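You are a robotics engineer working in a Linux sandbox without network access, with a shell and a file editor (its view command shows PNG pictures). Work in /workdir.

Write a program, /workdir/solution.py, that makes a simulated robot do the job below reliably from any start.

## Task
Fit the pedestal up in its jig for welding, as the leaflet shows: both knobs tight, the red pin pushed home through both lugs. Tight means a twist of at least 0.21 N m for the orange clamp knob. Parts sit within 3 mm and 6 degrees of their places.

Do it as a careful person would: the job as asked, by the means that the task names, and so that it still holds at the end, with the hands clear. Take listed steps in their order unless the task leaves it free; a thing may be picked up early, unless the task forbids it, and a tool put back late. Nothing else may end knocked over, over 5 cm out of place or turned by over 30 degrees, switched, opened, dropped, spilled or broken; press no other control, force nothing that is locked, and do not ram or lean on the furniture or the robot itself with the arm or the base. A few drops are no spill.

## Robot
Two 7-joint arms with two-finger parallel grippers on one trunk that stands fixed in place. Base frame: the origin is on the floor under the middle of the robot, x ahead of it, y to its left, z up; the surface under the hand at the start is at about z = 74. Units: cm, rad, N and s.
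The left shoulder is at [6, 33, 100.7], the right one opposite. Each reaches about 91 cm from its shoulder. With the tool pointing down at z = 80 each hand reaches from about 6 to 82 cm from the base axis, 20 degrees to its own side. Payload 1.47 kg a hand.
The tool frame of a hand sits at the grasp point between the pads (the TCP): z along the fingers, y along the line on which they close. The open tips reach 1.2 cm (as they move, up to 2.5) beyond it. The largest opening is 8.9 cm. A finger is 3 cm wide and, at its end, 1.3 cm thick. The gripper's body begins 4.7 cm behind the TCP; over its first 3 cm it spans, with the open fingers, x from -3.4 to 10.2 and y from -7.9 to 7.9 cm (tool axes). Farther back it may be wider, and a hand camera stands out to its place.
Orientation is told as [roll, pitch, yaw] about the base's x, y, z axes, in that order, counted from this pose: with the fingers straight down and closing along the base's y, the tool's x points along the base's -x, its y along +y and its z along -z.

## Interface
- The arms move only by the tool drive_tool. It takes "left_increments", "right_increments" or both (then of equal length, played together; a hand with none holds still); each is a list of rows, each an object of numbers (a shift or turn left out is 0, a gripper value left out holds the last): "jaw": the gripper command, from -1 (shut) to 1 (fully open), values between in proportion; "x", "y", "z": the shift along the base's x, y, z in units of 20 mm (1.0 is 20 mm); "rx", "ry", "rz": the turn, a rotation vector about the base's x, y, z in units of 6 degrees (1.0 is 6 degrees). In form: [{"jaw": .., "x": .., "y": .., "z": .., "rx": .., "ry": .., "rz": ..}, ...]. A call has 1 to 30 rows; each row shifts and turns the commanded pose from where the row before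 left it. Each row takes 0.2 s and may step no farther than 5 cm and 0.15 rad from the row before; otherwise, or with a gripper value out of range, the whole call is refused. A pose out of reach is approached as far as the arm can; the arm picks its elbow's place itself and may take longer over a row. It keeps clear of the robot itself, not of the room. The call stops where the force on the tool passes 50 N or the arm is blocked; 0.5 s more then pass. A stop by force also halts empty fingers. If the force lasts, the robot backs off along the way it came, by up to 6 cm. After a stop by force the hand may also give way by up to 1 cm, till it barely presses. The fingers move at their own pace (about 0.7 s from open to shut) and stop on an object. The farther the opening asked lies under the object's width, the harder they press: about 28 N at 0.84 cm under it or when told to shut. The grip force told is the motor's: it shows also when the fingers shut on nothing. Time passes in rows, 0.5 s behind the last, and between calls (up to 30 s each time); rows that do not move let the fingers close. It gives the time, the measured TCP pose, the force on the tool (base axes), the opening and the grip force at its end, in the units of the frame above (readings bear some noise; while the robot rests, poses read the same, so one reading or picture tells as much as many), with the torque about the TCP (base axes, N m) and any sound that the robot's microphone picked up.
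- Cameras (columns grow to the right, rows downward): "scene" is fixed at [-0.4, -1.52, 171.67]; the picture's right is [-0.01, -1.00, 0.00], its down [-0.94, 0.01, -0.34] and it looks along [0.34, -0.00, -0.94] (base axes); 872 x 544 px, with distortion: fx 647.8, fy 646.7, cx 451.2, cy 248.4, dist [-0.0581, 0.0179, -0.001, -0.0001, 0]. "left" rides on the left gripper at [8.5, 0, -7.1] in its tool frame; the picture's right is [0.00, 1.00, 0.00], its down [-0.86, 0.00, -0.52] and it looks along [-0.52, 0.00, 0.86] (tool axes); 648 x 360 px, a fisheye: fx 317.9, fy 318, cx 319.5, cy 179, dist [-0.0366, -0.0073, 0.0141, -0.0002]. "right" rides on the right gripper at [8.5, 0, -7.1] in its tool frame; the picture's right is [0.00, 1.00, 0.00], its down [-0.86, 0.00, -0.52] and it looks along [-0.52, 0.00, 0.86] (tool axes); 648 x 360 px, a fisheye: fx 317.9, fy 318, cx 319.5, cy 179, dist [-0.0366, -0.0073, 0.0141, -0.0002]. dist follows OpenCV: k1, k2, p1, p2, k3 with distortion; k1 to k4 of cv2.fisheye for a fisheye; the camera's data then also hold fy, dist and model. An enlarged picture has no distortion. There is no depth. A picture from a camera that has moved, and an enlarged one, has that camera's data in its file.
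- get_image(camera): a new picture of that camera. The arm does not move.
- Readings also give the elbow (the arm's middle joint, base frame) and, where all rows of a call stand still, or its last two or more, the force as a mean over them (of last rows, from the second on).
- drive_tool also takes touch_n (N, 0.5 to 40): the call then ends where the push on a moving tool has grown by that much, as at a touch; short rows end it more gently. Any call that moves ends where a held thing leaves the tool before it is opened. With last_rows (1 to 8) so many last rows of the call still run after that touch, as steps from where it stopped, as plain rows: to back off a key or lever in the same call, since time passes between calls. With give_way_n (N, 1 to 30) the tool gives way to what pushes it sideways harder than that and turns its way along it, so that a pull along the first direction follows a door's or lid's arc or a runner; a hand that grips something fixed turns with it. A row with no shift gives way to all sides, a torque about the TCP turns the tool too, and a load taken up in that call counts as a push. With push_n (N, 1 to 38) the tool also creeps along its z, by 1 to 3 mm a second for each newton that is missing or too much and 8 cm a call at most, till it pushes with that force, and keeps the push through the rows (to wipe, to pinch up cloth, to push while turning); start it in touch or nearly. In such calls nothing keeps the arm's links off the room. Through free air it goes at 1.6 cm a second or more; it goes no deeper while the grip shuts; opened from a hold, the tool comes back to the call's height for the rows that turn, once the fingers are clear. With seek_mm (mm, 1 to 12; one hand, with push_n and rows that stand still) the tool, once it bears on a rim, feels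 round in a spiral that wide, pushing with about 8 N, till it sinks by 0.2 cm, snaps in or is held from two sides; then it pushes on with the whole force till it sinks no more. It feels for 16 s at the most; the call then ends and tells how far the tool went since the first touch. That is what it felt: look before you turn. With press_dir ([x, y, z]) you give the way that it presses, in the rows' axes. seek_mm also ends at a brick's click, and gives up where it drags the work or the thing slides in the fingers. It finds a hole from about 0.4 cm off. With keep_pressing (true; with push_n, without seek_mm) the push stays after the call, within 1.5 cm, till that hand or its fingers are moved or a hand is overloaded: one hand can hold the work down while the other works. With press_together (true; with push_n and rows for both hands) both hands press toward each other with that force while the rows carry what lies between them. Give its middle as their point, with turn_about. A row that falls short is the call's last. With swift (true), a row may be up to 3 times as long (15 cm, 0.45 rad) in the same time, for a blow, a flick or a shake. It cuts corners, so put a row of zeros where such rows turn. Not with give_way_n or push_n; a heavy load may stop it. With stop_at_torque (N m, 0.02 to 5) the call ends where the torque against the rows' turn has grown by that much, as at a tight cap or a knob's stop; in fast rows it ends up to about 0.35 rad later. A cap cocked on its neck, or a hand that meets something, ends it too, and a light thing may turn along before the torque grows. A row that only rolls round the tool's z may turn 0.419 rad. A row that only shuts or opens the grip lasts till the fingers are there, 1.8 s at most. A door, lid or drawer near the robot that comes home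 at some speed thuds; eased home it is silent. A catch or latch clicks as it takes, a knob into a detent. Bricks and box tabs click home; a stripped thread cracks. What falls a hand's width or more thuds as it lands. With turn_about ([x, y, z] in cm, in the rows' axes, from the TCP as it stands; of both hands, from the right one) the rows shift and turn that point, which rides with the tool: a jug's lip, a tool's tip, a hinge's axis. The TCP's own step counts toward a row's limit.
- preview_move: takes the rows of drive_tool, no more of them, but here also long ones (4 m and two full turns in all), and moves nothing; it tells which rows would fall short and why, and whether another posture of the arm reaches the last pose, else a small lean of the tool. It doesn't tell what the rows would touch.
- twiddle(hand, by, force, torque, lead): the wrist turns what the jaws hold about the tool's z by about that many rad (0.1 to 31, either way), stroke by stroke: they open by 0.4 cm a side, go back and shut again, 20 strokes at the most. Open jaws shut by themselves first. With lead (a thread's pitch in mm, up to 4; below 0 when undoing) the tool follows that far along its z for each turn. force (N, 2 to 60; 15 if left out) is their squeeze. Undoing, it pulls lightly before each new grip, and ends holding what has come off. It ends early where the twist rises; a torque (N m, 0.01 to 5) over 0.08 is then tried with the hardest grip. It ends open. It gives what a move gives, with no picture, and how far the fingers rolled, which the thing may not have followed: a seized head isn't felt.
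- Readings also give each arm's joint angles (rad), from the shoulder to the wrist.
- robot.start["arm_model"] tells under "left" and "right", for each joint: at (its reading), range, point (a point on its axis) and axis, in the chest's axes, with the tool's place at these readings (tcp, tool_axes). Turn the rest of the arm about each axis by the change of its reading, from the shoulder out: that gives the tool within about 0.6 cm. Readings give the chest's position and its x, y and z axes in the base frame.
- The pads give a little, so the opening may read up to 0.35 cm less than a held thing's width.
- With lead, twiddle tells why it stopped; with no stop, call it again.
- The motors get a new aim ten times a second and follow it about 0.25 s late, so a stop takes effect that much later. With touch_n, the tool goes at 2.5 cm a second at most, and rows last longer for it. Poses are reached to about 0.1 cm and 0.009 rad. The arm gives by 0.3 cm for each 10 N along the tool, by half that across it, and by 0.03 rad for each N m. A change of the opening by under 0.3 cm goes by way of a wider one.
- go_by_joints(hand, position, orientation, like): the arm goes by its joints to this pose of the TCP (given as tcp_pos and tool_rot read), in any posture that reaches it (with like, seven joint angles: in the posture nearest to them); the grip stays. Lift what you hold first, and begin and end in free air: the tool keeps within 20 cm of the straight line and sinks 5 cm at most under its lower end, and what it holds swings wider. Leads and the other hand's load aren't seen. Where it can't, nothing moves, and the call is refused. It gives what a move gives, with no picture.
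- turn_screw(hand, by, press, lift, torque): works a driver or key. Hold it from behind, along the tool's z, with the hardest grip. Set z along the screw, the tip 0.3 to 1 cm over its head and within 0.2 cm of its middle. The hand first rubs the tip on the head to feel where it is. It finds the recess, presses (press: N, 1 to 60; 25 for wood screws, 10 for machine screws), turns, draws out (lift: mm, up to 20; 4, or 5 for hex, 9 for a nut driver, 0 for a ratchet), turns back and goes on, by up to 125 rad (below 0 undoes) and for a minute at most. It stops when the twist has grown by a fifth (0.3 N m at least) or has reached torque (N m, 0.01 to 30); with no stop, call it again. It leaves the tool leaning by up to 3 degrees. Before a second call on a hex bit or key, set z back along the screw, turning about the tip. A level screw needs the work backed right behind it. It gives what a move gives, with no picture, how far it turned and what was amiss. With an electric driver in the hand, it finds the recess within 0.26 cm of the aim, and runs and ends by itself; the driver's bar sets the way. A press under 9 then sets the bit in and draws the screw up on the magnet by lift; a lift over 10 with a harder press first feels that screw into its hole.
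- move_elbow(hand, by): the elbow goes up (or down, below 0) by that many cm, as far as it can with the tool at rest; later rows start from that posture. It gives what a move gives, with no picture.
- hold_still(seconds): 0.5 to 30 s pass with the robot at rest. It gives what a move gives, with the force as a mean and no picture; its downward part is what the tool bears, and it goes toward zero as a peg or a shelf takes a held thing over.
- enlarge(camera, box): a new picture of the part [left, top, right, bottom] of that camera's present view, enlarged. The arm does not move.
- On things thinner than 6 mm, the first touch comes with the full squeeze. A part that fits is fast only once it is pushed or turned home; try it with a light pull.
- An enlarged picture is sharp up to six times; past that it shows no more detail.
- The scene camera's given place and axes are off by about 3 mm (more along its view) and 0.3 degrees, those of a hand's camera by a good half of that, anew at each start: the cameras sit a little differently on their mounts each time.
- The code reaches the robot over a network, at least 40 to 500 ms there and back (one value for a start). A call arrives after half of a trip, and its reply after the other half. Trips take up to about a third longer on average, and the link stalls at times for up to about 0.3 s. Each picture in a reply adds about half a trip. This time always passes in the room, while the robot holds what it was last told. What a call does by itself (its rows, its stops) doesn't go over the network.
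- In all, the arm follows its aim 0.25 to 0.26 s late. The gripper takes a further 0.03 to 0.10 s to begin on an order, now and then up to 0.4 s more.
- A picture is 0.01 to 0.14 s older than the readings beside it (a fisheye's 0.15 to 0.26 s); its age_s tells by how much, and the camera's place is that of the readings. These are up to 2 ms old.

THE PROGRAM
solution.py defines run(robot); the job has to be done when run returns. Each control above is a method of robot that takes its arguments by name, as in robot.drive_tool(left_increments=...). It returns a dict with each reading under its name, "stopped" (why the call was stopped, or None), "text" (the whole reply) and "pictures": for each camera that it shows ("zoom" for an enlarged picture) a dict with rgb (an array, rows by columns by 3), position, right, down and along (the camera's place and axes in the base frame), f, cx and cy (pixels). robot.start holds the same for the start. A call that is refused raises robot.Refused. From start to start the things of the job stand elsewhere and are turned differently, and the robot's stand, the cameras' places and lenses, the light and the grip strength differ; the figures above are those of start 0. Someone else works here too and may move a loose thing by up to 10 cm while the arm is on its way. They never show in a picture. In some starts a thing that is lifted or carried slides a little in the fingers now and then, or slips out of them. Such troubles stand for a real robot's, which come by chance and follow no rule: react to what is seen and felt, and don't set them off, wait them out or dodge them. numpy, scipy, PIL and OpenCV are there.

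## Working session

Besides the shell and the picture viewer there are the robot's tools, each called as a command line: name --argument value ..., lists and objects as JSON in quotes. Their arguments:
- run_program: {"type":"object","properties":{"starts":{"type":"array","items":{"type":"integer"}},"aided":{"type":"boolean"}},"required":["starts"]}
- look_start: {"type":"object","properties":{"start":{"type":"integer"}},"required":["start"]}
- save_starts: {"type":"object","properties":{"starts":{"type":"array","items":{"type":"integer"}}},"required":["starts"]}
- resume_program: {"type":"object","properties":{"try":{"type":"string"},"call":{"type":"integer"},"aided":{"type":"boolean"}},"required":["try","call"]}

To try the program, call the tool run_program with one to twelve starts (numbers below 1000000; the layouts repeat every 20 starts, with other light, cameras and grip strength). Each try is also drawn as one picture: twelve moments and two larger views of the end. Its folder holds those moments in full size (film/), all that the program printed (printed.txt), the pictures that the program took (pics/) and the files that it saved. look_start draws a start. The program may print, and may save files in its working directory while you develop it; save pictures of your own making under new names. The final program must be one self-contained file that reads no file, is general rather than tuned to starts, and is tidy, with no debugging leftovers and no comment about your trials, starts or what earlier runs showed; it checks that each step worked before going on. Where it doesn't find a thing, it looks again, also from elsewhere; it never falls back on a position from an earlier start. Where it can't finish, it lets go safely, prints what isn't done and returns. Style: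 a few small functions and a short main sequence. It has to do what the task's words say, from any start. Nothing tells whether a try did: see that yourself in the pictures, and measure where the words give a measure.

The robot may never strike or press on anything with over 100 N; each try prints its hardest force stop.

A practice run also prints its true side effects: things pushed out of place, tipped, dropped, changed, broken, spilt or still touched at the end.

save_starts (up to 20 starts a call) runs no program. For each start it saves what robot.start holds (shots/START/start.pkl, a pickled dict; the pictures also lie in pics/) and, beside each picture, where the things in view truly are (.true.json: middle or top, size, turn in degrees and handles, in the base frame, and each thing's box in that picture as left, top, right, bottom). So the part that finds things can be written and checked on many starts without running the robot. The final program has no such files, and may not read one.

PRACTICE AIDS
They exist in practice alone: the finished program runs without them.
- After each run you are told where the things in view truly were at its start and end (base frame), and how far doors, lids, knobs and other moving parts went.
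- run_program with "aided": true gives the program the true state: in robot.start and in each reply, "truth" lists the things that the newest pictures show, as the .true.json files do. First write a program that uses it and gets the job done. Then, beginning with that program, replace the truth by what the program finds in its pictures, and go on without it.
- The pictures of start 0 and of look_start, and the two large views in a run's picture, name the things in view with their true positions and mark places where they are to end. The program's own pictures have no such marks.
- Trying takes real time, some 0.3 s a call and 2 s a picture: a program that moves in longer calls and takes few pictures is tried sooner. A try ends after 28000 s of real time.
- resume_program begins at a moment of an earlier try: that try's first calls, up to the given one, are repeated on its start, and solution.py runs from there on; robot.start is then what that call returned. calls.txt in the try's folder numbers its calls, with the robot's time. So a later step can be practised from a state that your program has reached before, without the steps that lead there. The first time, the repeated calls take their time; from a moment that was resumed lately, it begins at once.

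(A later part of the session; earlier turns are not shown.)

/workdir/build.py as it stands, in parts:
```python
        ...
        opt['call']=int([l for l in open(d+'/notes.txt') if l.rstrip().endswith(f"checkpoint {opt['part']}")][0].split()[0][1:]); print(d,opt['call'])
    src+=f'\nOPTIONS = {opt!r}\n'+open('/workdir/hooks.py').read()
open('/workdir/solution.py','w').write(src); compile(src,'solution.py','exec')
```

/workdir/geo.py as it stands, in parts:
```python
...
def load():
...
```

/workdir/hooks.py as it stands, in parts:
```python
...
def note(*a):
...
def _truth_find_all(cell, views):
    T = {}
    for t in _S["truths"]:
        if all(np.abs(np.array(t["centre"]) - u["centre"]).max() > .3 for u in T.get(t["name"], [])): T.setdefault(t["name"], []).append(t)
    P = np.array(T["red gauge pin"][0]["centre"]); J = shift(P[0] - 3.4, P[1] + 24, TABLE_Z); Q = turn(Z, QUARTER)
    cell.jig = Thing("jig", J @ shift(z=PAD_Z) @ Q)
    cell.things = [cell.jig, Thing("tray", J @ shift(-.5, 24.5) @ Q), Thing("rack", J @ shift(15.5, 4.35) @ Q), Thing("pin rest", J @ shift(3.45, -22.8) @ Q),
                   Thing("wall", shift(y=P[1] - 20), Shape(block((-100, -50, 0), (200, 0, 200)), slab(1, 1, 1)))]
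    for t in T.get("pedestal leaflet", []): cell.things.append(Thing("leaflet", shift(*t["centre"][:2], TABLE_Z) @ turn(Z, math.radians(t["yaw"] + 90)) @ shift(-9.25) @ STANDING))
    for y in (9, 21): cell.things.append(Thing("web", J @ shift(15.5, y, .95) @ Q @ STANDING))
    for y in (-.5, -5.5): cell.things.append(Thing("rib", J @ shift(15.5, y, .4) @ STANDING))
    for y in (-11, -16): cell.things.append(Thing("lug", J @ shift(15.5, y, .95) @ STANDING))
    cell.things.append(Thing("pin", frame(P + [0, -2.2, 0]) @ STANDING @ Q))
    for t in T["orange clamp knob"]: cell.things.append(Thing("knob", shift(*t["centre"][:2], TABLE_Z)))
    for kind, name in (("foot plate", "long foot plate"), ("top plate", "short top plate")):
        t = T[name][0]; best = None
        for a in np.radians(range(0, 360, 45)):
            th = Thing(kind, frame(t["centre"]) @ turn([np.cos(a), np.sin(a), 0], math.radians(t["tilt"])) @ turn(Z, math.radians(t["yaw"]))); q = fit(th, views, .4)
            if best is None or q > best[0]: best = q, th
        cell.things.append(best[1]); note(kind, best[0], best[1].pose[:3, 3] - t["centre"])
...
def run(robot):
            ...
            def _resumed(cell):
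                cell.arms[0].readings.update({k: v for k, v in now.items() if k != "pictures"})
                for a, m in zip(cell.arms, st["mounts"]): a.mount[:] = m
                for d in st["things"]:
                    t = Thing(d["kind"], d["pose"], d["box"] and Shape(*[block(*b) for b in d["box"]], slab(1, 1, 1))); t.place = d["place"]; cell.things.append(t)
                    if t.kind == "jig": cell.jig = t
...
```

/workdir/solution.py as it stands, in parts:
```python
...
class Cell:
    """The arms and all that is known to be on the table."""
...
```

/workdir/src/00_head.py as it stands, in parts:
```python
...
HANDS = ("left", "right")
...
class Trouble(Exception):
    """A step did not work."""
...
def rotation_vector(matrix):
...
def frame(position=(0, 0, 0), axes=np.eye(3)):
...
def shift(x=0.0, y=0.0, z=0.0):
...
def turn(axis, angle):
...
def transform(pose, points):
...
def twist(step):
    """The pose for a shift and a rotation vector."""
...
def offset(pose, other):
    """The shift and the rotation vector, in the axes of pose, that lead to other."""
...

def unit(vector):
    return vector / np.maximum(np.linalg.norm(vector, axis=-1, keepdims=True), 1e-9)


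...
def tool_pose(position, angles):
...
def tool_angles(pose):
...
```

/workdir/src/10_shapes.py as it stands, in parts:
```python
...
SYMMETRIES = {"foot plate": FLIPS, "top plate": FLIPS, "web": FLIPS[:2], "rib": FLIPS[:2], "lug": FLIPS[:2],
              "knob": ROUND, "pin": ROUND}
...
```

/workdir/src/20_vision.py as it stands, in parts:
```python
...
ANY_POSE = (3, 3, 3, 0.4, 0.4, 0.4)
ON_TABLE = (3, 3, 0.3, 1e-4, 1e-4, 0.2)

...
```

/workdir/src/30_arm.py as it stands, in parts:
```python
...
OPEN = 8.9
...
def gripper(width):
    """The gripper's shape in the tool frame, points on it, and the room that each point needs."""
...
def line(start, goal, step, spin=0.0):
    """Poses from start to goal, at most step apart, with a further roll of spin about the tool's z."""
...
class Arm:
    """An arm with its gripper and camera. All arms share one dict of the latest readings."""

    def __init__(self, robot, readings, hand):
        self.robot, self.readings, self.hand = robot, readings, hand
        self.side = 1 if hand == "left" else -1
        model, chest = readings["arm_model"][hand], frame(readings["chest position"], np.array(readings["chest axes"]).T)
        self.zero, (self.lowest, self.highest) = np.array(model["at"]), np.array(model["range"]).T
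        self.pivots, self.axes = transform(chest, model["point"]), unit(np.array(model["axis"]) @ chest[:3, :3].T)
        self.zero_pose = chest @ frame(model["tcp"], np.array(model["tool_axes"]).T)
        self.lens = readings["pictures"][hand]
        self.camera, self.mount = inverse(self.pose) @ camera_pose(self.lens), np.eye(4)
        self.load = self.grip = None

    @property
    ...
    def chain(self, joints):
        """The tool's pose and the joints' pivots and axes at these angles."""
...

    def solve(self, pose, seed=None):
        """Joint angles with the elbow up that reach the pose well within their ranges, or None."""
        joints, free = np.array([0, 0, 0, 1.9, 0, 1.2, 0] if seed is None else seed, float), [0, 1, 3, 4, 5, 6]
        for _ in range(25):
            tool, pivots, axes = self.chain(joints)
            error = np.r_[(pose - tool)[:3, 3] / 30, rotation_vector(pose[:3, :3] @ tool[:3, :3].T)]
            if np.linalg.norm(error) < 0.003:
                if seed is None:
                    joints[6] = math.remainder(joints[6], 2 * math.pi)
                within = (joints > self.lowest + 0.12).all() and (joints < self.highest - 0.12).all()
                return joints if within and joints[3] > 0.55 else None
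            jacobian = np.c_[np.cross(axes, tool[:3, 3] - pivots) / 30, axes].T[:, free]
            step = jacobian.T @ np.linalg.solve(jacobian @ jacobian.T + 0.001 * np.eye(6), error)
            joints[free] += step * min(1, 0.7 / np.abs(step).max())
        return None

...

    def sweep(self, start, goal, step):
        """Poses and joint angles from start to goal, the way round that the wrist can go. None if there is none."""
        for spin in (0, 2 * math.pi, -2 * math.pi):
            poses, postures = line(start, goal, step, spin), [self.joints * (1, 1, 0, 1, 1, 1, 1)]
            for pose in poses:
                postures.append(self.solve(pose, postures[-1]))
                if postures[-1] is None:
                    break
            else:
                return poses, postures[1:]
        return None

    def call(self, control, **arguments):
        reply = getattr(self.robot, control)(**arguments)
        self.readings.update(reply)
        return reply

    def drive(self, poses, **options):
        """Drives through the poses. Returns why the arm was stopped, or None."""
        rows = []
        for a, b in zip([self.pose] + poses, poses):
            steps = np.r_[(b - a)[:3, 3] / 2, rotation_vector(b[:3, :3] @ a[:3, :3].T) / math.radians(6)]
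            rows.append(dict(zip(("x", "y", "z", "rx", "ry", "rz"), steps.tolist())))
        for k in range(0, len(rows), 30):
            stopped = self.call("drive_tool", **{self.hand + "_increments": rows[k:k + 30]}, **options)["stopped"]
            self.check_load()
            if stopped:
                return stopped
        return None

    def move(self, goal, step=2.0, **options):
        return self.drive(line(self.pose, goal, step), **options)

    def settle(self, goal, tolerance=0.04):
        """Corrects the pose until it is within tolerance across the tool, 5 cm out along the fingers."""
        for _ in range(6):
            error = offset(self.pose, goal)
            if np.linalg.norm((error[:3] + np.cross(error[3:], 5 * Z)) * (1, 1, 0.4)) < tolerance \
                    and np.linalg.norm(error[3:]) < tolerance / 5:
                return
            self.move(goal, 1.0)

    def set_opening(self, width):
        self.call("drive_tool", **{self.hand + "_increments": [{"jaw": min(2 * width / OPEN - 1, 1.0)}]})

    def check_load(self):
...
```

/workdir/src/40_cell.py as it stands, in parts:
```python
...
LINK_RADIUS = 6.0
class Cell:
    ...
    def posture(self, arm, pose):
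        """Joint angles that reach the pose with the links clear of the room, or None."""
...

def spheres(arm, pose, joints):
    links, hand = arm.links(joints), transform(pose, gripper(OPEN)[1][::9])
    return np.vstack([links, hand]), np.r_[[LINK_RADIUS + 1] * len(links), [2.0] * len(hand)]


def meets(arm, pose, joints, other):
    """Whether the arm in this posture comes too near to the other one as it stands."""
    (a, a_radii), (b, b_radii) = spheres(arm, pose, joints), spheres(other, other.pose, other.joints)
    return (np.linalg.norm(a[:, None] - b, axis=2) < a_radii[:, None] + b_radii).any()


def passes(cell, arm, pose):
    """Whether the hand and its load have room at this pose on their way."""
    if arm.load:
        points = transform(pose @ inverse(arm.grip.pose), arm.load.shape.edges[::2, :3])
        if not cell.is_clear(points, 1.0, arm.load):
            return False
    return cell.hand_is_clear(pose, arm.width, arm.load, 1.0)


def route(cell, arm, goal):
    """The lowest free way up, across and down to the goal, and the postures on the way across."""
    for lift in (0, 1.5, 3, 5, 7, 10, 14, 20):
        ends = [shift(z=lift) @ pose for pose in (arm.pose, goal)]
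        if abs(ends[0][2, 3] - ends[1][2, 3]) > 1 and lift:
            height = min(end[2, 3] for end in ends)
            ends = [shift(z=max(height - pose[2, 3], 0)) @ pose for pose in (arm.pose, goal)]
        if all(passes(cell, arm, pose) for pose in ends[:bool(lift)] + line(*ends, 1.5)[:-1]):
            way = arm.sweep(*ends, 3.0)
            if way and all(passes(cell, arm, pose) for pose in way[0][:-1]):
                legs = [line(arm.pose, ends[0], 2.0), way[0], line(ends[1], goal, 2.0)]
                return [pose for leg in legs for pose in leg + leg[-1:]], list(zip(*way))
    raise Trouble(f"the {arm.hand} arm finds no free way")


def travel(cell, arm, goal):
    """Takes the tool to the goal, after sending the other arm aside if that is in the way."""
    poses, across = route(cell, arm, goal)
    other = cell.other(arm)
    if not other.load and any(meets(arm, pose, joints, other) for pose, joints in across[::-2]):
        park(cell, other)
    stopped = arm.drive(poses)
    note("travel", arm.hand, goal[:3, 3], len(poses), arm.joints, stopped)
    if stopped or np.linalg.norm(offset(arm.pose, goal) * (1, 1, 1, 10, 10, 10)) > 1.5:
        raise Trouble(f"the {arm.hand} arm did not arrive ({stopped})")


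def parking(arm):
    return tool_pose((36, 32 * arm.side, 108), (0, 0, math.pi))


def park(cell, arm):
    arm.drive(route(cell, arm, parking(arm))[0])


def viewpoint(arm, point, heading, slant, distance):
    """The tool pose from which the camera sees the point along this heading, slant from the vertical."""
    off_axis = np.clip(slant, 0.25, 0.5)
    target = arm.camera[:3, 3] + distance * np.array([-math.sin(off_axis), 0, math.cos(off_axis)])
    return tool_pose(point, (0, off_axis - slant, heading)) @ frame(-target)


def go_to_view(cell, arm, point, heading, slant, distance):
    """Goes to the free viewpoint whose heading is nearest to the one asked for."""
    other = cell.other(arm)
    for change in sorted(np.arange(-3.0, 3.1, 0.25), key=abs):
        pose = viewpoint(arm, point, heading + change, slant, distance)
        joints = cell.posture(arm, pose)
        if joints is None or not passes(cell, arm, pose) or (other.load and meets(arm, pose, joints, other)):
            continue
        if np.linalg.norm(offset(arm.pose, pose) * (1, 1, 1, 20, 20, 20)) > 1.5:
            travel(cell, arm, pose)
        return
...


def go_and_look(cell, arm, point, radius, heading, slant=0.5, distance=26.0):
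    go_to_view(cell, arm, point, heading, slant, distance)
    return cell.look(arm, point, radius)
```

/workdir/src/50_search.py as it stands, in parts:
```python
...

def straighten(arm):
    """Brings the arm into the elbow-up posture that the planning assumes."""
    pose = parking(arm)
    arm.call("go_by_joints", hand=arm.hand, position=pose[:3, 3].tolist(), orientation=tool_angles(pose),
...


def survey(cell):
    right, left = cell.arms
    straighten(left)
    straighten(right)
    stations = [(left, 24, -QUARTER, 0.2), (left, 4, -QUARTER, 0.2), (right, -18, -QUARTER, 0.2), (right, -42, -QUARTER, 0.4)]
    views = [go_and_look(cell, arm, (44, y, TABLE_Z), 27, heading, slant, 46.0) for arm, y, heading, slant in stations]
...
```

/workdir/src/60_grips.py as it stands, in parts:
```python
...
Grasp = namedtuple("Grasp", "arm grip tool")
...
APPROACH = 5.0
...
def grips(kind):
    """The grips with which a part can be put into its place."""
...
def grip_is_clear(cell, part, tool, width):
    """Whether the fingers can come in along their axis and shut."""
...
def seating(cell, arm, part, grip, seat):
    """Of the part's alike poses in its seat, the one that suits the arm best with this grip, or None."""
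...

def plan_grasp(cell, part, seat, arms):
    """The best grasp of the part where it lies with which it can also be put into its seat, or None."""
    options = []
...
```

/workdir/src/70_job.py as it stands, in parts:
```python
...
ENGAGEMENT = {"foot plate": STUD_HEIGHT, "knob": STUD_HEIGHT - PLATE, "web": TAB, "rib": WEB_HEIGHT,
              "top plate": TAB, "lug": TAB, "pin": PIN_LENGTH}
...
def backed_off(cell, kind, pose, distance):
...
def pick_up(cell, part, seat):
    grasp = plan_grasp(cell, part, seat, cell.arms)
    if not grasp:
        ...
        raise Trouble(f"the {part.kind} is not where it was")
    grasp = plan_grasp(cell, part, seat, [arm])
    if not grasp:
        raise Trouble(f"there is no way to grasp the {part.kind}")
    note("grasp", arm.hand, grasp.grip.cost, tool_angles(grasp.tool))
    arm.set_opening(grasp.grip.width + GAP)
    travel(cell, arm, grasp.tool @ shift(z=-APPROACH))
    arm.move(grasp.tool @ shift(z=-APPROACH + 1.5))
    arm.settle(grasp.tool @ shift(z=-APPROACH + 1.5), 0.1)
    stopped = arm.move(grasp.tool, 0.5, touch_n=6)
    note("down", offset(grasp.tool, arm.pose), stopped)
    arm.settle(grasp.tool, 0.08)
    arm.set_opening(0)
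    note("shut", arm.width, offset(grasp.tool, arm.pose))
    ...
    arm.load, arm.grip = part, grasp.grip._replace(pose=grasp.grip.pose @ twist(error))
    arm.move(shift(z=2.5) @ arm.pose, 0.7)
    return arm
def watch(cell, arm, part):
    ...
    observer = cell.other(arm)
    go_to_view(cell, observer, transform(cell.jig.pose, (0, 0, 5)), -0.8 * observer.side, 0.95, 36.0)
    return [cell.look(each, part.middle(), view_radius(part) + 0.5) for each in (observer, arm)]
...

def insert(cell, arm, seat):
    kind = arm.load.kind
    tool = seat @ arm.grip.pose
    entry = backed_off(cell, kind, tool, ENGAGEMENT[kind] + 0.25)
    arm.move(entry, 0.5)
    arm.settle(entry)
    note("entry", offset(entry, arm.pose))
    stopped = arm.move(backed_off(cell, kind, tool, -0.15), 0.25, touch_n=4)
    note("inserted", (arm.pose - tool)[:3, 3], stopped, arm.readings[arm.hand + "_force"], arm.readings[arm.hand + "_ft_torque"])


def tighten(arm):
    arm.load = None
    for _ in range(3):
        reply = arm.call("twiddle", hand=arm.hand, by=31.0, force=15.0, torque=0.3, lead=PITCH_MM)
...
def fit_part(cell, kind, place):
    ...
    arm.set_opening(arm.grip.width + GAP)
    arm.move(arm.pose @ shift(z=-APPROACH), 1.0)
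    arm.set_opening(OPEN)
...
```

```bash
cd /workdir && python3 - <<'E'
s=open('src/30_arm.py').read()
a=s.index('    def drive(self'); b=s.index('    def set_opening')
s=s[:a]+'''    def drive(self, poses, **options):
        """Drives through the poses. Returns why the arm was stopped, or None."""
        rows, stopped = [], None
        for a, b in zip([self.aim] + poses, poses):
            steps = np.r_[(b - a)[:3, 3] / 2, rotation_vector(b[:3, :3] @ a[:3, :3].T) / math.radians(6)]
            rows.append(dict(zip(("x", "y", "z", "rx", "ry", "rz"), steps.tolist())))
        while rows and not stopped:
            stopped = self.call("drive_tool", **{self.hand + "_increments": rows[:30]}, **options)["stopped"]
            rows = rows[30:]
        if stopped:
            way = unit((poses[-1] - self.aim)[:3, 3])
            self.aim = frame(way * (way @ (self.pose - self.aim)[:3, 3])) @ self.aim
        else:
            self.aim = poses[-1] @ twist(0.35 * offset(poses[-1], self.pose))
        note("drive", self.hand, len(poses), offset(self.aim, self.pose), stopped and stopped[:70])
        if mismatch(self.aim, self.pose) > 0.6:
            self.aim = self.pose
        self.check_load()
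        return stopped

    def move(self, goal, step=2.0, **options):
        return self.drive(line(self.aim, goal, step), **options)

'''+s[b:]
s=s.replace('''        self.load = self.grip = None
''','''        self.aim, self.load, self.grip = self.pose, None, None
''')
s=s.replace('''    """An arm with its gripper and camera. All arms share one dict of the latest readings."""
''','''    """An arm with its gripper and camera. All arms share one dict of the latest readings.

    The tool lands with some scatter about its command; aim is the pose about which it lands at present.
    """
''')
s=s.replace('''        self.readings.update(reply)
        return reply
''','''        self.readings.update(reply)
        if control in ("go_by_joints", "twiddle"):
            self.aim = self.pose
        return reply
''')
open('src/30_arm.py','w').write(s)

s=open('src/00_head.py').read()
s=s.replace('''def unit(vector):''','''def mismatch(pose, other):
    """One figure for how far two poses are apart; 0.1 rad counts as 1 cm."""
    return np.linalg.norm(offset(pose, other) * (1, 1, 1, 10, 10, 10))


def unit(vector):''')
open('src/00_head.py','w').write(s)

s=open('src/20_vision.py').read()
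s=s.replace("ON_TABLE = (3, 3, 0.3,","ON_TABLE = (3, 3, 0.02,")
open('src/20_vision.py','w').write(s)

s=open('src/40_cell.py').read()
a=s.index('def route('); b=s.index('def viewpoint')
s=s[:a]+'''def route(cell, arm, goal):
    """The lowest free way up, across and down to the goal, and the postures on the way across."""
    lowest = min(arm.aim[2, 3], goal[2, 3])
    for height in lowest + np.array([0, 1.5, 3, 5, 7, 10, 14, 20, 28]):
        ends = [shift(z=max(height - pose[2, 3], 0)) @ pose for pose in (arm.aim, goal)]
        way = all(passes(cell, arm, pose) for pose in line(*ends, 1.5)[:-1]) and arm.sweep(*ends, 3.5)
        if way and all(passes(cell, arm, pose) for pose in way[0][:-1]):
            legs = [line(arm.aim, ends[0], 2.0), way[0], line(ends[1], goal, 2.0)]
            return [pose for leg in legs for pose in leg + leg[-1:]], list(zip(*way))[::-2]
    raise Trouble(f"the {arm.hand} arm finds no free way")


def travel(cell, arm, goal):
    """Takes the tool to the goal, after sending the other arm aside if that is in the way."""
    poses, across = route(cell, arm, goal)
    other = cell.other(arm)
    taken = np.vstack([spheres(arm, pose, joints) for pose, joints in across])
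    if not other.load and overlap(taken, spheres(other, other.pose, other.joints)) > 0:
        step_aside(cell, other, taken)
    stopped = arm.drive(poses)
    note("travel", arm.hand, goal[:3, 3], len(poses), arm.joints, stopped)
    if stopped or mismatch(arm.pose, goal) > 1.5:
        raise Trouble(f"the {arm.hand} arm did not arrive ({stopped})")


def parking(arm, x=36, y=32, z=108):
    return tool_pose((x, y * arm.side, z), (0, 0, math.pi))


def step_aside(cell, arm, taken):
    """Parks the arm as far clear of the spheres as it needs to be, or as it can."""
    options = []
    for y, z, x in itertools.product((32, 38, 46, 54), (108, 124), (36, 48)):
        pose = parking(arm, x, y, z)
        joints = cell.posture(arm, pose)
        if joints is not None and passes(cell, arm, pose):
            options.append((max(overlap(taken, spheres(arm, pose, joints)), -2), pose))
    note("aside", arm.hand, [o[0] for o in options])
    arm.drive(route(cell, arm, min(options, key=lambda option: option[0])[1])[0])


'''+s[b:]
a=s.index('def spheres('); b=s.index('def passes')
s=s[:a]+'''def spheres(arm, pose, joints):
    """Rows of centre and radius that enclose the arm."""
    links, hand = arm.links(joints), transform(pose, gripper(OPEN)[1][::9])
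    return np.c_[np.vstack([links, hand]), [LINK_RADIUS + 1] * len(links) + [2.0] * len(hand)]


def overlap(a, b):
    return (a[:, None, 3] + b[:, 3] - np.linalg.norm(a[:, None, :3] - b[:, :3], axis=2)).max()


'''+s[b:]
s=s.replace('''        if joints is None or not passes(cell, arm, pose) or (other.load and meets(arm, pose, joints, other)):
            continue
        if np.linalg.norm(offset(arm.pose, pose) * (1, 1, 1, 20, 20, 20)) > 1.5:
''','''        if joints is None or not passes(cell, arm, pose):
            continue
        if busy and overlap(spheres(arm, pose, joints), spheres(busy, busy.pose, busy.joints)) > 0:
            continue
        if mismatch(arm.pose, pose) > 1:
''').replace('''slant, distance):
    """Goes to the free viewpoint whose heading is nearest to the one asked for."""
    other = cell.other(arm)
''','''slant, distance, busy=None):
    """Goes to the free viewpoint whose heading is nearest to the one asked for. A busy arm stays where it is."""
''')
open('src/40_cell.py','w').write(s)

s=open('src/70_job.py').read()
s=s.replace("0.95, 36.0)","0.95, 36.0, arm)")
s=s.replace('''    arm.settle(grasp.tool @ shift(z=-APPROACH + 1.5), 0.1)
''','').replace('''    arm.move(grasp.tool @ shift(z=-APPROACH + 1.5))
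''','''    arm.move(grasp.tool @ shift(z=-3))
''').replace('''    arm.settle(grasp.tool, 0.08)
''','').replace("shift(z=2.5) @ arm.pose","shift(z=2.5) @ arm.aim").replace("arm.move(arm.pose @ shift(z=-APPROACH), 1.0)","arm.move(arm.aim @ shift(z=-APPROACH), 1.0)")
a=s.index('def insert('); b=s.index('def tighten')
s=s[:a]+'''def insert(cell, arm, seat):
    kind = arm.load.kind
    tool = seat @ arm.grip.pose
    depth = ENGAGEMENT[kind]
    for attempt in range(5):
        arm.move(backed_off(cell, kind, tool, depth + 0.6), 0.5)
        arm.move(backed_off(cell, kind, tool, depth + 0.25), 0.5)
        stopped = arm.move(backed_off(cell, kind, tool, -0.15), 0.25, touch_n=8)
        note("inserted", (arm.pose - tool)[:3, 3], stopped and stopped[:30], arm.readings[arm.hand + "_force"], arm.readings[arm.hand + "_ft_torque"])
        if np.linalg.norm((arm.pose - tool)[:3, 3]) < 0.25 or (kind == "knob" and attempt == 1):
            break


'''+s[b:]
open('src/70_job.py','w').write(s)
s=open('hooks.py').read()
s=s.replace('''                for a, m in zip(cell.arms, st["mounts"]): a.mount[:] = m
''','''                for a, m in zip(cell.arms, st["mounts"]): a.mount[:] = m; a.aim = a.pose
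''').replace("shift(y=P[1] - 20)","shift(y=P[1] - 20.7)")
open('hooks.py','w').write(s)
E
python3 build.py run=007 part=1
```

```text
Traceback (most recent call last):
  File "/workdir/build.py", line 7, in <module>
    opt={a.split('=')[0]:eval(a.split('=')[1]) if a.split('=')[1][0].isdigit() else a.split('=')[1] for a in sys.argv[1:]}
                         ~~~~^^^^^^^^^^^^^^^^^
  File "<string>", line 1
    007
    ^^
SyntaxError: leading zeros in decimal integer literals are not permitted; use an 0o prefix for octal integers
```

resume_program --try "007_start2" --call 87

```text
start 2: the program ran to its end; ended at 247 s after 65 calls; force stops 0; side effects: none; picture: runs/009_start2/film.png
truly, at the start (base frame, cm): long foot plate middle [39.6, 5.6, 75.3], turned -15.0 degrees; short top plate middle [27.2, -6.8, 74.3], turned -86.0 degrees; long web middle [52.5, 8.0, 77.5], turned -90.0 degrees; cross rib middle [52.5, -13.5, 76.9], turned -90.0 degrees; eye lug middle [52.5, -24.0, 76.8], turned -90.0 degrees; long web middle [52.5, -4.0, 77.5], turned -90.0 degrees; cross rib middle [52.5, -18.5, 76.9], turned -90.0 degrees; eye lug middle [52.5, -29.0, 76.8], turned -90.0 degrees; red gauge pin middle [40.4, -37.0, 76.4], turned 0.0 degrees; orange clamp knob middle [21.9, -22.6, 75.6], turned 101.0 degrees; orange clamp knob middle [31.4, -42.1, 75.6], turned 156.0 degrees; pedestal leaflet middle [71.3, -8.3, 87.3], turned -93.0 degrees
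truly, at the end (base frame, cm): long foot plate middle [37.0, -13.0, 76.7], turned 90.0 degrees; short top plate middle [27.2, -6.8, 74.3], turned -86.0 degrees; long web middle [52.5, 8.0, 77.5], turned -90.0 degrees; cross rib middle [52.5, -13.5, 76.9], turned -90.0 degrees; eye lug middle [52.5, -24.0, 76.8], turned -90.0 degrees; long web middle [52.5, -4.0, 77.5], turned -90.0 degrees; cross rib middle [52.5, -18.5, 76.9], turned -90.0 degrees; eye lug middle [52.5, -29.0, 76.8], turned -90.0 degrees; red gauge pin middle [40.4, -37.0, 76.4], turned 0.0 degrees; orange clamp knob middle [21.9, -22.6, 75.6], turned 101.0 degrees; orange clamp knob middle [31.4, -42.1, 75.6], turned 156.0 degrees; pedestal leaflet middle [71.3, -8.3, 87.3], turned -93.0 degrees
```

```bash
cd /workdir && sed -i "s/if a.split('=')\[1\]\[0\].isdigit() else/if a.split('=')[1][0].isdigit() and not a.startswith('run') else/" build.py && python3 build.py run=007 part=1
```

```text
/workdir/runs/007_start2 87
```

resume_program --try "007_start2" --call 87

```text
start 2: the program ran to its end; ended at 209 s after 7 calls; force stops 0; side effects: none; picture: runs/010_start2/film.png
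truly, at the start (base frame, cm): long foot plate middle [39.6, 5.6, 75.3], turned -15.0 degrees; short top plate middle [27.2, -6.8, 74.3], turned -86.0 degrees; long web middle [52.5, 8.0, 77.5], turned -90.0 degrees; cross rib middle [52.5, -13.5, 76.9], turned -90.0 degrees; eye lug middle [52.5, -24.0, 76.8], turned -90.0 degrees; long web middle [52.5, -4.0, 77.5], turned -90.0 degrees; cross rib middle [52.5, -18.5, 76.9], turned -90.0 degrees; eye lug middle [52.5, -29.0, 76.8], turned -90.0 degrees; red gauge pin middle [40.4, -37.0, 76.4], turned 0.0 degrees; orange clamp knob middle [21.9, -22.6, 75.6], turned 101.0 degrees; orange clamp knob middle [31.4, -42.1, 75.6], turned 156.0 degrees; pedestal leaflet middle [71.3, -8.3, 87.3], turned -93.0 degrees
truly, at the end (base frame, cm): long foot plate middle [37.0, -13.0, 76.7], turned 90.0 degrees; short top plate middle [27.2, -6.8, 74.3], turned -86.0 degrees; long web middle [52.5, 8.0, 77.5], turned -90.0 degrees; cross rib middle [52.5, -13.5, 76.9], turned -90.0 degrees; eye lug middle [52.5, -24.0, 76.8], turned -90.0 degrees; long web middle [52.5, -4.0, 77.5], turned -90.0 degrees; cross rib middle [52.5, -18.5, 76.9], turned -90.0 degrees; eye lug middle [52.5, -29.0, 76.8], turned -90.0 degrees; red gauge pin middle [40.4, -37.0, 76.4], turned 0.0 degrees; orange clamp knob middle [21.9, -22.6, 75.6], turned 101.0 degrees; orange clamp knob middle [31.4, -42.1, 75.6], turned 156.0 degrees; pedestal leaflet middle [71.3, -8.3, 87.3], turned -93.0 degrees
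 866, in pick_up
    travel(cell, arm, grasp.tool @ shift(z=-2 * APPROACH))
    ~~~~~~^^^^^^^^^^^^^^^^^^^^^^^^^^^^^^^^^^^^^^^^^^^^^^^^
  File "solution.py", line 680, in travel
    raise Trouble(f"the {arm.hand} arm did not arrive ({stopped})")
<run_path>.Trouble: the left arm did not arrive (None)
```

```bash
cd /workdir && cat > n.sh <<'E'
#!/bin/bash
# n.sh RUN [egrep-exclude]
for f in /workdir/runs/$1*/notes.txt; do echo "== $(basename $(dirname $f))"; grep -Ev " (${2:-drive|travel|checkpoint}) " $f | sed 's/  */ /g; s/\[ /[/g' | cut -c1-${3:-220}; done
E
chmod +x n.sh; ./n.sh 010 zzz; cat runs/010_start2/calls.txt | tail -8
```

```text
== 010_start2
#87 t187 c1 checkpoint 1
#88 t190 c4 aside right [3.259 -2. -2. -2. 0.958 -2. -2. -2. -2. -2. -2. -2. ]
#89 t196 c4 drive right 19 [-0.149 -0.006 0.02 0. -0.001 0. ] None
#91 t205 c4 drive left 39 [-0.105 -0.02 0.033 -0.001 -0.002 -0. ] None
#91 t205 c4 travel left [27.372 -23.149 90.895] 39 [1.3 0.532 -0.161 1.484 0.185 1.187 0.977] None
#94 t209 c4 drive left 16 [0.276 -0.542 -0.394 -0.007 -0.01 -0.136] None
#94 t209 c4 travel left [21.9 -22.6 87.46] 16 [1.262 0.466 0.014 1.667 0.005 1.025 0.171] None
#94 t209 c4 EXC Traceback (most recent call last): | File "solution.py", line 1034, in run | _run(robot); note("END") | ~~~~^^^^^^^ | File "solution.py", line 955, in run | fit_part(cell, kind, place) | ~~~~~~~~^^^^^^^^^
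87 186.9 s enlarge
88 190.0 s drive_tool
89 195.7 s drive_tool
90 202.3 s drive_tool
91 204.8 s drive_tool
92 205.9 s hold_still
93 206.1 s enlarge
94 209.4 s drive_tool
```

```bash
cd /workdir && cat > exp1.py <<'E'
def run(robot):
    note(robot.start['text'])
    st=_pk.load(open('/workdir/runs/007_start2/state_01.pkl','rb')); now=robot.start; robot.start=st['start']
    cell=Cell(robot); arm=cell.arms[1]; arm.readings.update({k:v for k,v in now.items() if k!='pictures'})
    for yaw in np.arange(-1.5,1.6,.5):
      for dz in (0,-5,-10):
        r=robot.preview_move(left_increments=[dict(z=dz/2,rz=yaw/math.radians(6))]); note(yaw,dz,r['text'][:250])
E
python3 build.py x=1 && cat exp1.py >> solution.py
```

```text
(no output)
```

resume_program --try "010_start2" --call 94

```text
start 2: the program ran to its end; ended at 212 s after 21 calls; force stops 0; side effects: none; picture: runs/011_start2/film.png
truly, at the start (base frame, cm): long foot plate middle [39.6, 5.6, 75.3], turned -15.0 degrees; short top plate middle [27.2, -6.8, 74.3], turned -86.0 degrees; long web middle [52.5, 8.0, 77.5], turned -90.0 degrees; cross rib middle [52.5, -13.5, 76.9], turned -90.0 degrees; eye lug middle [52.5, -24.0, 76.8], turned -90.0 degrees; long web middle [52.5, -4.0, 77.5], turned -90.0 degrees; cross rib middle [52.5, -18.5, 76.9], turned -90.0 degrees; eye lug middle [52.5, -29.0, 76.8], turned -90.0 degrees; red gauge pin middle [40.4, -37.0, 76.4], turned 0.0 degrees; orange clamp knob middle [21.9, -22.6, 75.6], turned 101.0 degrees; orange clamp knob middle [31.4, -42.1, 75.6], turned 156.0 degrees; pedestal leaflet middle [71.3, -8.3, 87.3], turned -93.0 degrees
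truly, at the end (base frame, cm): long foot plate middle [37.0, -13.0, 76.7], turned 90.0 degrees; short top plate middle [27.2, -6.8, 74.3], turned -86.0 degrees; long web middle [52.5, 8.0, 77.5], turned -90.0 degrees; cross rib middle [52.5, -13.5, 76.9], turned -90.0 degrees; eye lug middle [52.5, -24.0, 76.8], turned -90.0 degrees; long web middle [52.5, -4.0, 77.5], turned -90.0 degrees; cross rib middle [52.5, -18.5, 76.9], turned -90.0 degrees; eye lug middle [52.5, -29.0, 76.8], turned -90.0 degrees; red gauge pin middle [40.4, -37.0, 76.4], turned 0.0 degrees; orange clamp knob middle [21.9, -22.6, 75.6], turned 101.0 degrees; orange clamp knob middle [31.4, -42.1, 75.6], turned 156.0 degrees; pedestal leaflet middle [71.3, -8.3, 87.3], turned -93.0 degrees
```

```bash
cd /workdir && ./n.sh 011 zzz 900 | cut -d' ' -f4- ; ls runs/011_start2/film
```

```text
t: 209.3 | left_tcp_pos: [22.89, -22.69, 88.03] | left_tool_rot: [0.007, -0.015, 2.04] | left_force: [-0.1, -0.4, 0.4] | left_ft_torque: [0.01, 0.01, -0.03] | left_width: 8.87 | left_grasp_force: 0.1 | left_joint angles: [1.262, 0.466, 0.014, 1.667, 0.003, 1.023, 0.169] | left_elbow: [11.4, 15.61, 124.54] | left hand out of reach, approached as far as the arm can: row 12 (row 12: the arm would meet the other arm; short by 0.6 cm and 0.105 rad) | right_tcp_pos: [47.75, -32.01, 107.98] | right_tool_rot: [0.0, -0.002, -3.142] | right_force: [-0.6, 0.6, 0.0] | right_ft_torque: [0.01, 0.01, -0.01] | right_width: 8.88 | right_grasp_force: 0.1 | right_joint angles: [-0.97, -0.332, 0.836, 1.929, 0.246, 1.445, -0.194] | right_elbow: [5.78, -25.45, 129.64] | left joints allow a turn about the tool's z of: [0.873, -2.618] | chest position: [-0.0, 0.01, 100.71] | chest axes: [[1.0, 0.0, 0.0
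-1.500 0 left hand would fall short: row 1 (row 1: the arm would meet the other arm; short by 0.0 cm and 1.396 rad; no clear posture reaches the last pose from here; it does with the tool turned by [-0.262, 0.454, 0.0] rad about the base axes)
-1.500 -5 every row is in reach
-1.500 -10 every row is in reach
-1.000 0 left hand would fall short: row 1 (row 1: the arm would meet the other arm; short by 0.0 cm and 0.908 rad; no clear posture reaches the last pose from here; it does with the tool turned by [-0.07, 0.262, 0.0] rad about the base axes)
-1.000 -5 every row is in reach
-1.000 -10 every row is in reach
-0.500 0 left hand would fall short: row 1 (row 1: the arm would meet the other arm; short by 0.0 cm and 0.401 rad; another posture of the arm reaches the last pose)
-0.500 -5 every row is in reach
-0.500 -10 every row is in reach
0.000 0 every row is in reach
0.000 -5 every row is in reach
0.000 -10 every row is in reach
0.500 0 every row is in reach
0.500 -5 every row is in reach
0.500 -10 every row is in reach
1.000 0 every row is in reach
1.000 -5 every row is in reach
1.000 -10 every row is in reach
1.500 0 every row is in reach
1.500 -5 every row is in reach
1.500 -10 every row is in reach
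00_187s.png
01_187s.png
02_187s.png
03_202s.png
04_202s.png
05_202s.png
06_202s.png
07_202s.png
08_202s.png
09_212s.png
10_212s.png
11_212s.png
```

```bash
cd /workdir && python3 - <<'E'
s=open('src/30_arm.py').read()
a=s.index('    def sweep(self'); b=s.index('    def call(self')
s=s[:a]+s[b:]
a=s.index('    def drive(self'); b=s.index('        while rows and not stopped')
s=s[:a]+'''    def rows(self, poses):
        steps = [np.r_[(b - a)[:3, 3] / 2, rotation_vector(b[:3, :3] @ a[:3, :3].T) / math.radians(6)]
                 for a, b in zip([self.aim] + poses, poses)]
        return [dict(zip(("x", "y", "z", "rx", "ry", "rz"), step.tolist())) for step in steps]

    def can_follow(self, poses):
        rows = self.rows(poses[::-math.ceil(len(poses) / 30)][::-1])
        text = self.call("preview_move", **{self.hand + "_increments": rows})["text"]
        note("preview", self.hand, text[:200])
        return "fall short" not in text

    def spin_needed(self, goal):
        """The full turn to add to the shortest way to the goal, so that the last joint stays in its range."""
        last = self.solve(goal)
        roll = offset(self.aim, goal)[5]
        here, there = ((pose[:3, 3] - self.pivots[1])[:2] for pose in (self.aim, goal))
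        swing = math.remainder(math.atan2(*there[::-1]) - math.atan2(*here[::-1]), 2 * math.pi)
        return 0 if last is None else 2 * math.pi * round((last[6] - self.joints[6] - roll - swing) / (2 * math.pi))

    def drive(self, poses, **options):
        """Drives through the poses. Returns why the arm was stopped, or None."""
        rows, stopped = self.rows(poses), None
'''+s[b:]
a=s.index('    def solve(self'); b=s.index('            jacobian =')
s=s[:a]+'''    def solve(self, pose):
        """Joint angles with the elbow up that reach the pose well within their ranges, or None."""
        joints, free = np.array([0, 0, 0, 1.9, 0, 1.2, 0]), [0, 1, 3, 4, 5, 6]
        for _ in range(25):
            tool, pivots, axes = self.chain(joints)
            error = np.r_[(pose - tool)[:3, 3] / 30, rotation_vector(pose[:3, :3] @ tool[:3, :3].T)]
            if np.linalg.norm(error) < 0.003:
                joints[6] = math.remainder(joints[6], 2 * math.pi)
                within = (joints > self.lowest + 0.1).all() and (joints < self.highest - 0.1).all()
                return joints if within and joints[3] > 0.55 else None
'''+s[b:]
open('src/30_arm.py','w').write(s)

s=open('src/40_cell.py').read()
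a=s.index('def spheres('); b=s.index('def passes')
s=s[:a]+s[b:]
a=s.index('def route('); b=s.index('def viewpoint')
s=s[:a]+'''def route(cell, arm, goal):
    """The lowest free way up, across and down to the goal, or None if the arm can follow none."""
    spin, lowest = arm.spin_needed(goal), min(arm.aim[2, 3], goal[2, 3])
    for height in lowest + np.array([0, 1.5, 3, 5, 7, 10, 14, 20, 28]):
        ends = [shift(z=max(height - pose[2, 3], 0)) @ pose for pose in (arm.aim, goal)]
        if all(passes(cell, arm, pose) for pose in line(*ends, 1.5, spin)[:-1]):
            legs = [line(arm.aim, ends[0], 2.0), line(*ends, 3.5, spin), line(ends[1], goal, 2.0)]
            poses = [pose for leg in legs for pose in leg + leg[-1:] * (len(leg) > 1)]
            return poses if arm.can_follow(poses) else None
    return None


def try_travel(cell, arm, goal, other_busy=False):
    """Takes the tool to the goal, after parking the other arm if that is in the way. False if there is no way."""
    other, poses = cell.other(arm), route(cell, arm, goal)
    if not poses and not (other_busy or other.load) and mismatch(other.pose, parking(other)) > 1:
        try_travel(cell, other, parking(other), True)
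        poses = route(cell, arm, goal)
    if not poses:
        return False
    stopped = arm.drive(poses)
    note("travel", arm.hand, goal[:3, 3], len(poses), arm.joints, stopped)
    if stopped or mismatch(arm.pose, goal) > 1:
        note(arm.readings["text"])
        raise Trouble(f"the {arm.hand} arm did not arrive")
    return True


def travel(cell, arm, goal):
    if not try_travel(cell, arm, goal):
        raise Trouble(f"the {arm.hand} arm finds no free way")


def parking(arm, z=122):
    return tool_pose((42, 36 * arm.side, z), (0, 0, math.pi))


'''+s[b:]
a=s.index('def go_to_view('); b=s.index('def go_and_look')
s=s[:a]+'''def go_to_view(cell, arm, point, heading, slant, distance, other_busy=False):
    """Goes to the free viewpoint whose heading is nearest to the one asked for."""
    for change in sorted(np.arange(-3.0, 3.1, 0.25), key=abs):
        pose = viewpoint(arm, point, heading + change, slant, distance)
        if cell.posture(arm, pose) is not None and passes(cell, arm, pose) \\
                and (mismatch(arm.pose, pose) < 1 or try_travel(cell, arm, pose, other_busy)):
            return
    raise Trouble(f"the {arm.hand} camera has no view of the place")


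'''+s[b:]
open('src/40_cell.py','w').write(s)
s=open('src/70_job.py').read()
s=s.replace("0.95, 36.0, arm)","0.95, 36.0, True)")
open('src/70_job.py','w').write(s)
s=open('src/50_search.py').read()
s=s.replace("pose = parking(arm)","pose = parking(arm, 112)")
open('src/50_search.py','w').write(s)
E
python3 - <<'E'
import os,sys; os.chdir('/workdir'); sys.path.insert(0,'.')
from off import *
st=pickle.load(open('shots/2/start.pkl','rb'))
for h in HANDS:
    a=Arm(None,st,h); q=a.solve(tool_pose([40,0,85],[0,0,2.5])); print(q); T,P,A=a.chain(q); print(np.c_[P,A].round(1) if h=='right' else '')
    print(a.solve(tool_pose([40,0,85],[0,0,2.3]))-q, a.solve(turn(Z,0)@shift(y=5)@tool_pose([40,0,85],[0,0,2.5]))-q, a.solve(parking(a)))
E
python3 build.py run=007 part=1
```

```text
[0.771 0.174 0.    2.19  0.    0.777 0.129]

[-0.  -0.   0.   0.   0.  -0.  -0.2] [-0.082 -0.097  0.     0.127  0.    -0.029 -0.082] [-0.083 -0.264  0.     1.574  0.     1.831 -0.083]
[ 0.77   0.173  0.     2.191 -0.     0.777  1.412]
[[  6.  -33.  100.7   0.    0.    1. ]
 [  6.  -33.  100.7  -0.7   0.7   0. ]
 [  9.6 -29.5 129.6   0.1   0.1   1. ]
 [ 13.3 -25.9 128.7  -0.7   0.7   0. ]
 [ 34.5  -5.3 109.7   0.5   0.5  -0.7]
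 [ 34.5  -5.3 109.7  -0.7   0.7   0. ]
 [ 40.   -0.  100.    0.    0.   -1. ]]
[-0.  -0.   0.   0.  -0.  -0.   0.2] [ 0.07   0.104  0.    -0.145 -0.     0.041  0.07 ] [-0.083 -0.264  0.     1.575 -0.     1.831 -0.083]
/workdir/runs/007_start2 87
```

```bash
cd /workdir && python3 - <<'E'
s=open('src/30_arm.py').read()
a=s.index('    def spin_needed'); b=s.index('    def drive(self')
s=s[:a]+'''    def spin_needed(self, goal):
        """The full turn to add to the shortest way to the goal, so that the last joint stays in its range."""
        joints = self.solve(goal)
        if joints is None:
            return 0
        first, last = -self.side * (joints - self.joints)[[0, 6]]
        return 2 * math.pi * round((last - first - offset(self.aim, goal)[5]) / (2 * math.pi))

'''+s[b:]
s=s.replace('''        first, last = -self.side * (joints - self.joints)[[0, 6]]
        return 2 * math.pi * round((last - first - offset(self.aim, goal)[5]) / (2 * math.pi))
''','''        swings, turns = -self.side * (joints - self.joints)[[0, 2]], -self.side * (joints - self.joints)[6]
        return 2 * math.pi * round((turns - swings.sum() - offset(self.aim, goal)[5]) / (2 * math.pi))
''')
open('src/30_arm.py','w').write(s)
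E
python3 build.py run=007 part=1
```

```text
/workdir/runs/007_start2 87
```

resume_program --try "007_start2" --call 87

```text
start 2: the program ran to its end; ended at 205 s after 10 calls; force stops 0; side effects: none; picture: runs/012_start2/film.png
truly, at the start (base frame, cm): long foot plate middle [39.6, 5.6, 75.3], turned -15.0 degrees; short top plate middle [27.2, -6.8, 74.3], turned -86.0 degrees; long web middle [52.5, 8.0, 77.5], turned -90.0 degrees; cross rib middle [52.5, -13.5, 76.9], turned -90.0 degrees; eye lug middle [52.5, -24.0, 76.8], turned -90.0 degrees; long web middle [52.5, -4.0, 77.5], turned -90.0 degrees; cross rib middle [52.5, -18.5, 76.9], turned -90.0 degrees; eye lug middle [52.5, -29.0, 76.8], turned -90.0 degrees; red gauge pin middle [40.4, -37.0, 76.4], turned 0.0 degrees; orange clamp knob middle [21.9, -22.6, 75.6], turned 101.0 degrees; orange clamp knob middle [31.4, -42.1, 75.6], turned 156.0 degrees; pedestal leaflet middle [71.3, -8.3, 87.3], turned -93.0 degrees
truly, at the end (base frame, cm): long foot plate middle [37.0, -13.0, 76.7], turned 90.0 degrees; short top plate middle [27.2, -6.8, 74.3], turned -86.0 degrees; long web middle [52.5, 8.0, 77.5], turned -90.0 degrees; cross rib middle [52.5, -13.5, 76.9], turned -90.0 degrees; eye lug middle [52.5, -24.0, 76.8], turned -90.0 degrees; long web middle [52.5, -4.0, 77.5], turned -90.0 degrees; cross rib middle [52.5, -18.5, 76.9], turned -90.0 degrees; eye lug middle [52.5, -29.0, 76.8], turned -90.0 degrees; red gauge pin middle [40.4, -37.0, 76.4], turned 0.0 degrees; orange clamp knob middle [21.9, -22.6, 75.6], turned 101.0 degrees; orange clamp knob middle [31.4, -42.1, 75.6], turned 156.0 degrees
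ion.py", line 850, in pick_up
    travel(cell, arm, grasp.tool @ shift(z=-2 * APPROACH))
    ~~~~~~^^^^^^^^^^^^^^^^^^^^^^^^^^^^^^^^^^^^^^^^^^^^^^^^
  File "solution.py", line 681, in travel
    raise Trouble(f"the {arm.hand} arm finds no free way")
<run_path>.Trouble: the left arm finds no free way
```

```bash
cd /workdir && ./n.sh 012 "drive|travel|checkpoint|preview" 260 | sed 's/ | left_tcp.*//'
```

```text
== 012_start2
```

```bash
cd /workdir && ./n.sh 012 "checkpoint" 260 | sed 's/ | left_tcp.*//'
```

```text
== 012_start2
#89 t190 c3 preview left left hand would fall short: row 6, 7, 8, 9, 10, 11, 12, 13, 14, 15, 16, 17, 18, 19 (row 6: the arm would meet the other arm; short by 1.0 cm and 0.157 rad; no clear posture reaches the last pose from 
#90 t190 c4 preview right every row is in reach
#91 t195 c4 drive right 17 [-0.026 0.123 -0.15 0.003 -0.003 0.001] None
#91 t195 c4 travel right [42. -36. 122.] 17 [-0.93 -0.339 0.604 1.553 0.202 1.868 -0.293] None
#92 t195 c4 preview left every row is in reach
#94 t204 c4 drive left 37 [-0.029 -0.008 0.065 -0.001 -0.001 0. ] None
#94 t204 c4 travel left [27.372 -23.149 90.895] 37 [1.304 0.536 -0.168 1.48 0.187 1.189 0.972] None
#97 t205 c4 preview left left hand would fall short: row 11, 12 (row 11: the arm would meet the other arm; short by 0.4 cm and 0.087 rad; no clear posture reaches the last pose from here; it does with the tool turned by [-0.2
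#97 t205 c4 EXC Traceback (most recent call last): | File "solution.py", line 1018, in run | _run(robot); note("END") | ~~~~^^^^^^^ | File "solution.py", line 939, in run | fit_part(cell, kind, place) | ~~~~~~~~^^^^^^^^^^^^^^^^^^^ | File "solution.py", line 10
```

```bash
cd /workdir && python3 - <<'E'
s=open('src/40_cell.py').read()
s=s.replace('''        try_travel(cell, other, parking(other), True)
''','''        park(cell, other)
''')
s=s.replace('''def parking(arm, z=122):
    return tool_pose((42, 36 * arm.side, z), (0, 0, math.pi))
''','''def parking(arm, z=120):
    return tool_pose((42, 36 * arm.side, z), (0, 0, math.pi))


def straighten(arm, pose):
    """Goes to a pose in free air in the elbow-up posture that the planning assumes."""
    arm.call("go_by_joints", hand=arm.hand, position=pose[:3, 3].tolist(), orientation=tool_angles(pose),
             like=arm.solve(pose).tolist())


def park(cell, arm):
    if try_travel(cell, arm, parking(arm), other_busy=True):
        straighten(arm, parking(arm))
''')
open('src/40_cell.py','w').write(s)
s=open('src/50_search.py').read()
a=s.index('def straighten'); b=s.index('def survey')
s=s[:a]+s[b:]
s=s.replace('''    straighten(left)
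    straighten(right)
''','''    for arm in (left, right):
        straighten(arm, parking(arm, 112))
''')
open('src/50_search.py','w').write(s)
s=open('src/60_grips.py').read()
a=s.index('def plan_grasp')
s=s[:a]+'''def grasps(cell, part, seat, arms):
    """The grasps of the part where it lies with which it can also be put into its seat, the best first."""
    options = []
    for grip, symmetry in itertools.product(grips(part.kind), SYMMETRIES[part.kind]):
        tool = part.pose @ symmetry @ grip.pose
        for arm in arms if tool[2, 2] < -0.7 else ():
            cost = grip.cost + 8 * (1 + tool[2, 2]) - 0.15 * tool[:3, 0] @ arm.aim[:3, 0] + 1.5 * (arm.hand == "left")
            options.append((cost, Grasp(arm, grip, tool)))
    for _, (arm, grip, tool) in sorted(options, key=lambda option: option[0]):
        if grip_is_clear(cell, part, tool, grip.width) \\
                and all(cell.posture(arm, tool @ shift(z=-back)) is not None for back in (0, APPROACH)) \\
                and seating(cell, arm, part, grip, seat) is not None:
            yield Grasp(arm, grip, tool)


def go_over(cell, part, options):
    """Brings a hand over the first of the grasps that it can get to."""
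    for grasp in itertools.islice(options, 30):
        if try_travel(cell, grasp.arm, grasp.tool @ shift(z=-APPROACH)):
            return grasp
    raise Trouble(f"there is no way to grasp the {part.kind}")


'''
open('src/60_grips.py','w').write(s)
s=open('src/70_job.py').read()
s=s.replace("grasp = plan_grasp(cell, part, seat, cell.arms)","grasp = next(grasps(cell, part, seat, cell.arms), None)")
s=s.replace("    travel(cell, arm, grasp.tool @ shift(z=-2 * APPROACH))\n","    go_over(cell, part, grasps(cell, part, seat, [arm]))\n")
a=s.index("    grasp = plan_grasp(cell, part, seat, [arm])"); b=s.index('    note("grasp"')
s=s[:a]+"    grasp = go_over(cell, part, grasps(cell, part, seat, [arm]))\n"+s[b:]
s=s.replace("    travel(cell, arm, grasp.tool @ shift(z=-APPROACH))\n","")
open('src/70_job.py','w').write(s)
E
python3 build.py run=007 part=1
```

```text
/workdir/runs/007_start2 87
```

resume_program --try "007_start2" --call 87

```text
start 2: the program ran to its end; ended at 807 s after 238 calls; force stops 0; side effects: none; picture: runs/013_start2/film.png
truly, at the start (base frame, cm): long foot plate middle [39.6, 5.6, 75.3], turned -15.0 degrees; short top plate middle [27.2, -6.8, 74.3], turned -86.0 degrees; long web middle [52.5, 8.0, 77.5], turned -90.0 degrees; cross rib middle [52.5, -13.5, 76.9], turned -90.0 degrees; eye lug middle [52.5, -24.0, 76.8], turned -90.0 degrees; long web middle [52.5, -4.0, 77.5], turned -90.0 degrees; cross rib middle [52.5, -18.5, 76.9], turned -90.0 degrees; eye lug middle [52.5, -29.0, 76.8], turned -90.0 degrees; red gauge pin middle [40.4, -37.0, 76.4], turned 0.0 degrees; orange clamp knob middle [21.9, -22.6, 75.6], turned 101.0 degrees; orange clamp knob middle [31.4, -42.1, 75.6], turned 156.0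 degrees; pedestal leaflet middle [71.3, -8.3, 87.3], turned -93.0 degrees
truly, at the end (base frame, cm): long foot plate middle [37.0, -13.0, 76.7], turned 90.0 degrees; short top plate middle [27.2, -6.8, 74.3], turned -86.0 degrees; long web middle [35.6, -13.0, 79.5], turned -90.0 degrees; cross rib middle [37.0, -9.6, 79.5], turned -89.0 degrees; eye lug middle [52.5, -24.0, 76.8], turned -90.0 degrees; long web middle [38.4, -13.0, 79.5], turned -90.0 degrees; cross rib middle [37.0, -16.4, 79.5], turned -89.0 degrees; eye lug middle [52.5, -29.0, 76.8], turned -90.0 degrees; red gauge pin middle [40.4, -37.0, 76.4], turned 0.0 degrees; orange clamp knob middle [37.0, -21.0, 78.6], turned -129.0 degrees; orange clamp knob middle [37.0, -5.0, 78.6], turned -135.0 degrees; pedestal leaflet middle [71.3, -8.3, 87.3], turned -93.0 degrees
 pick_up(cell, part, seat)
  File "solution.py", line 867, in pick_up
    grasp = go_over(cell, part, grasps(cell, part, seat, [arm]))
  File "solution.py", line 815, in go_over
    raise Trouble(f"there is no way to grasp the {part.kind}")
<run_path>.Trouble: there is no way to grasp the top plate
```

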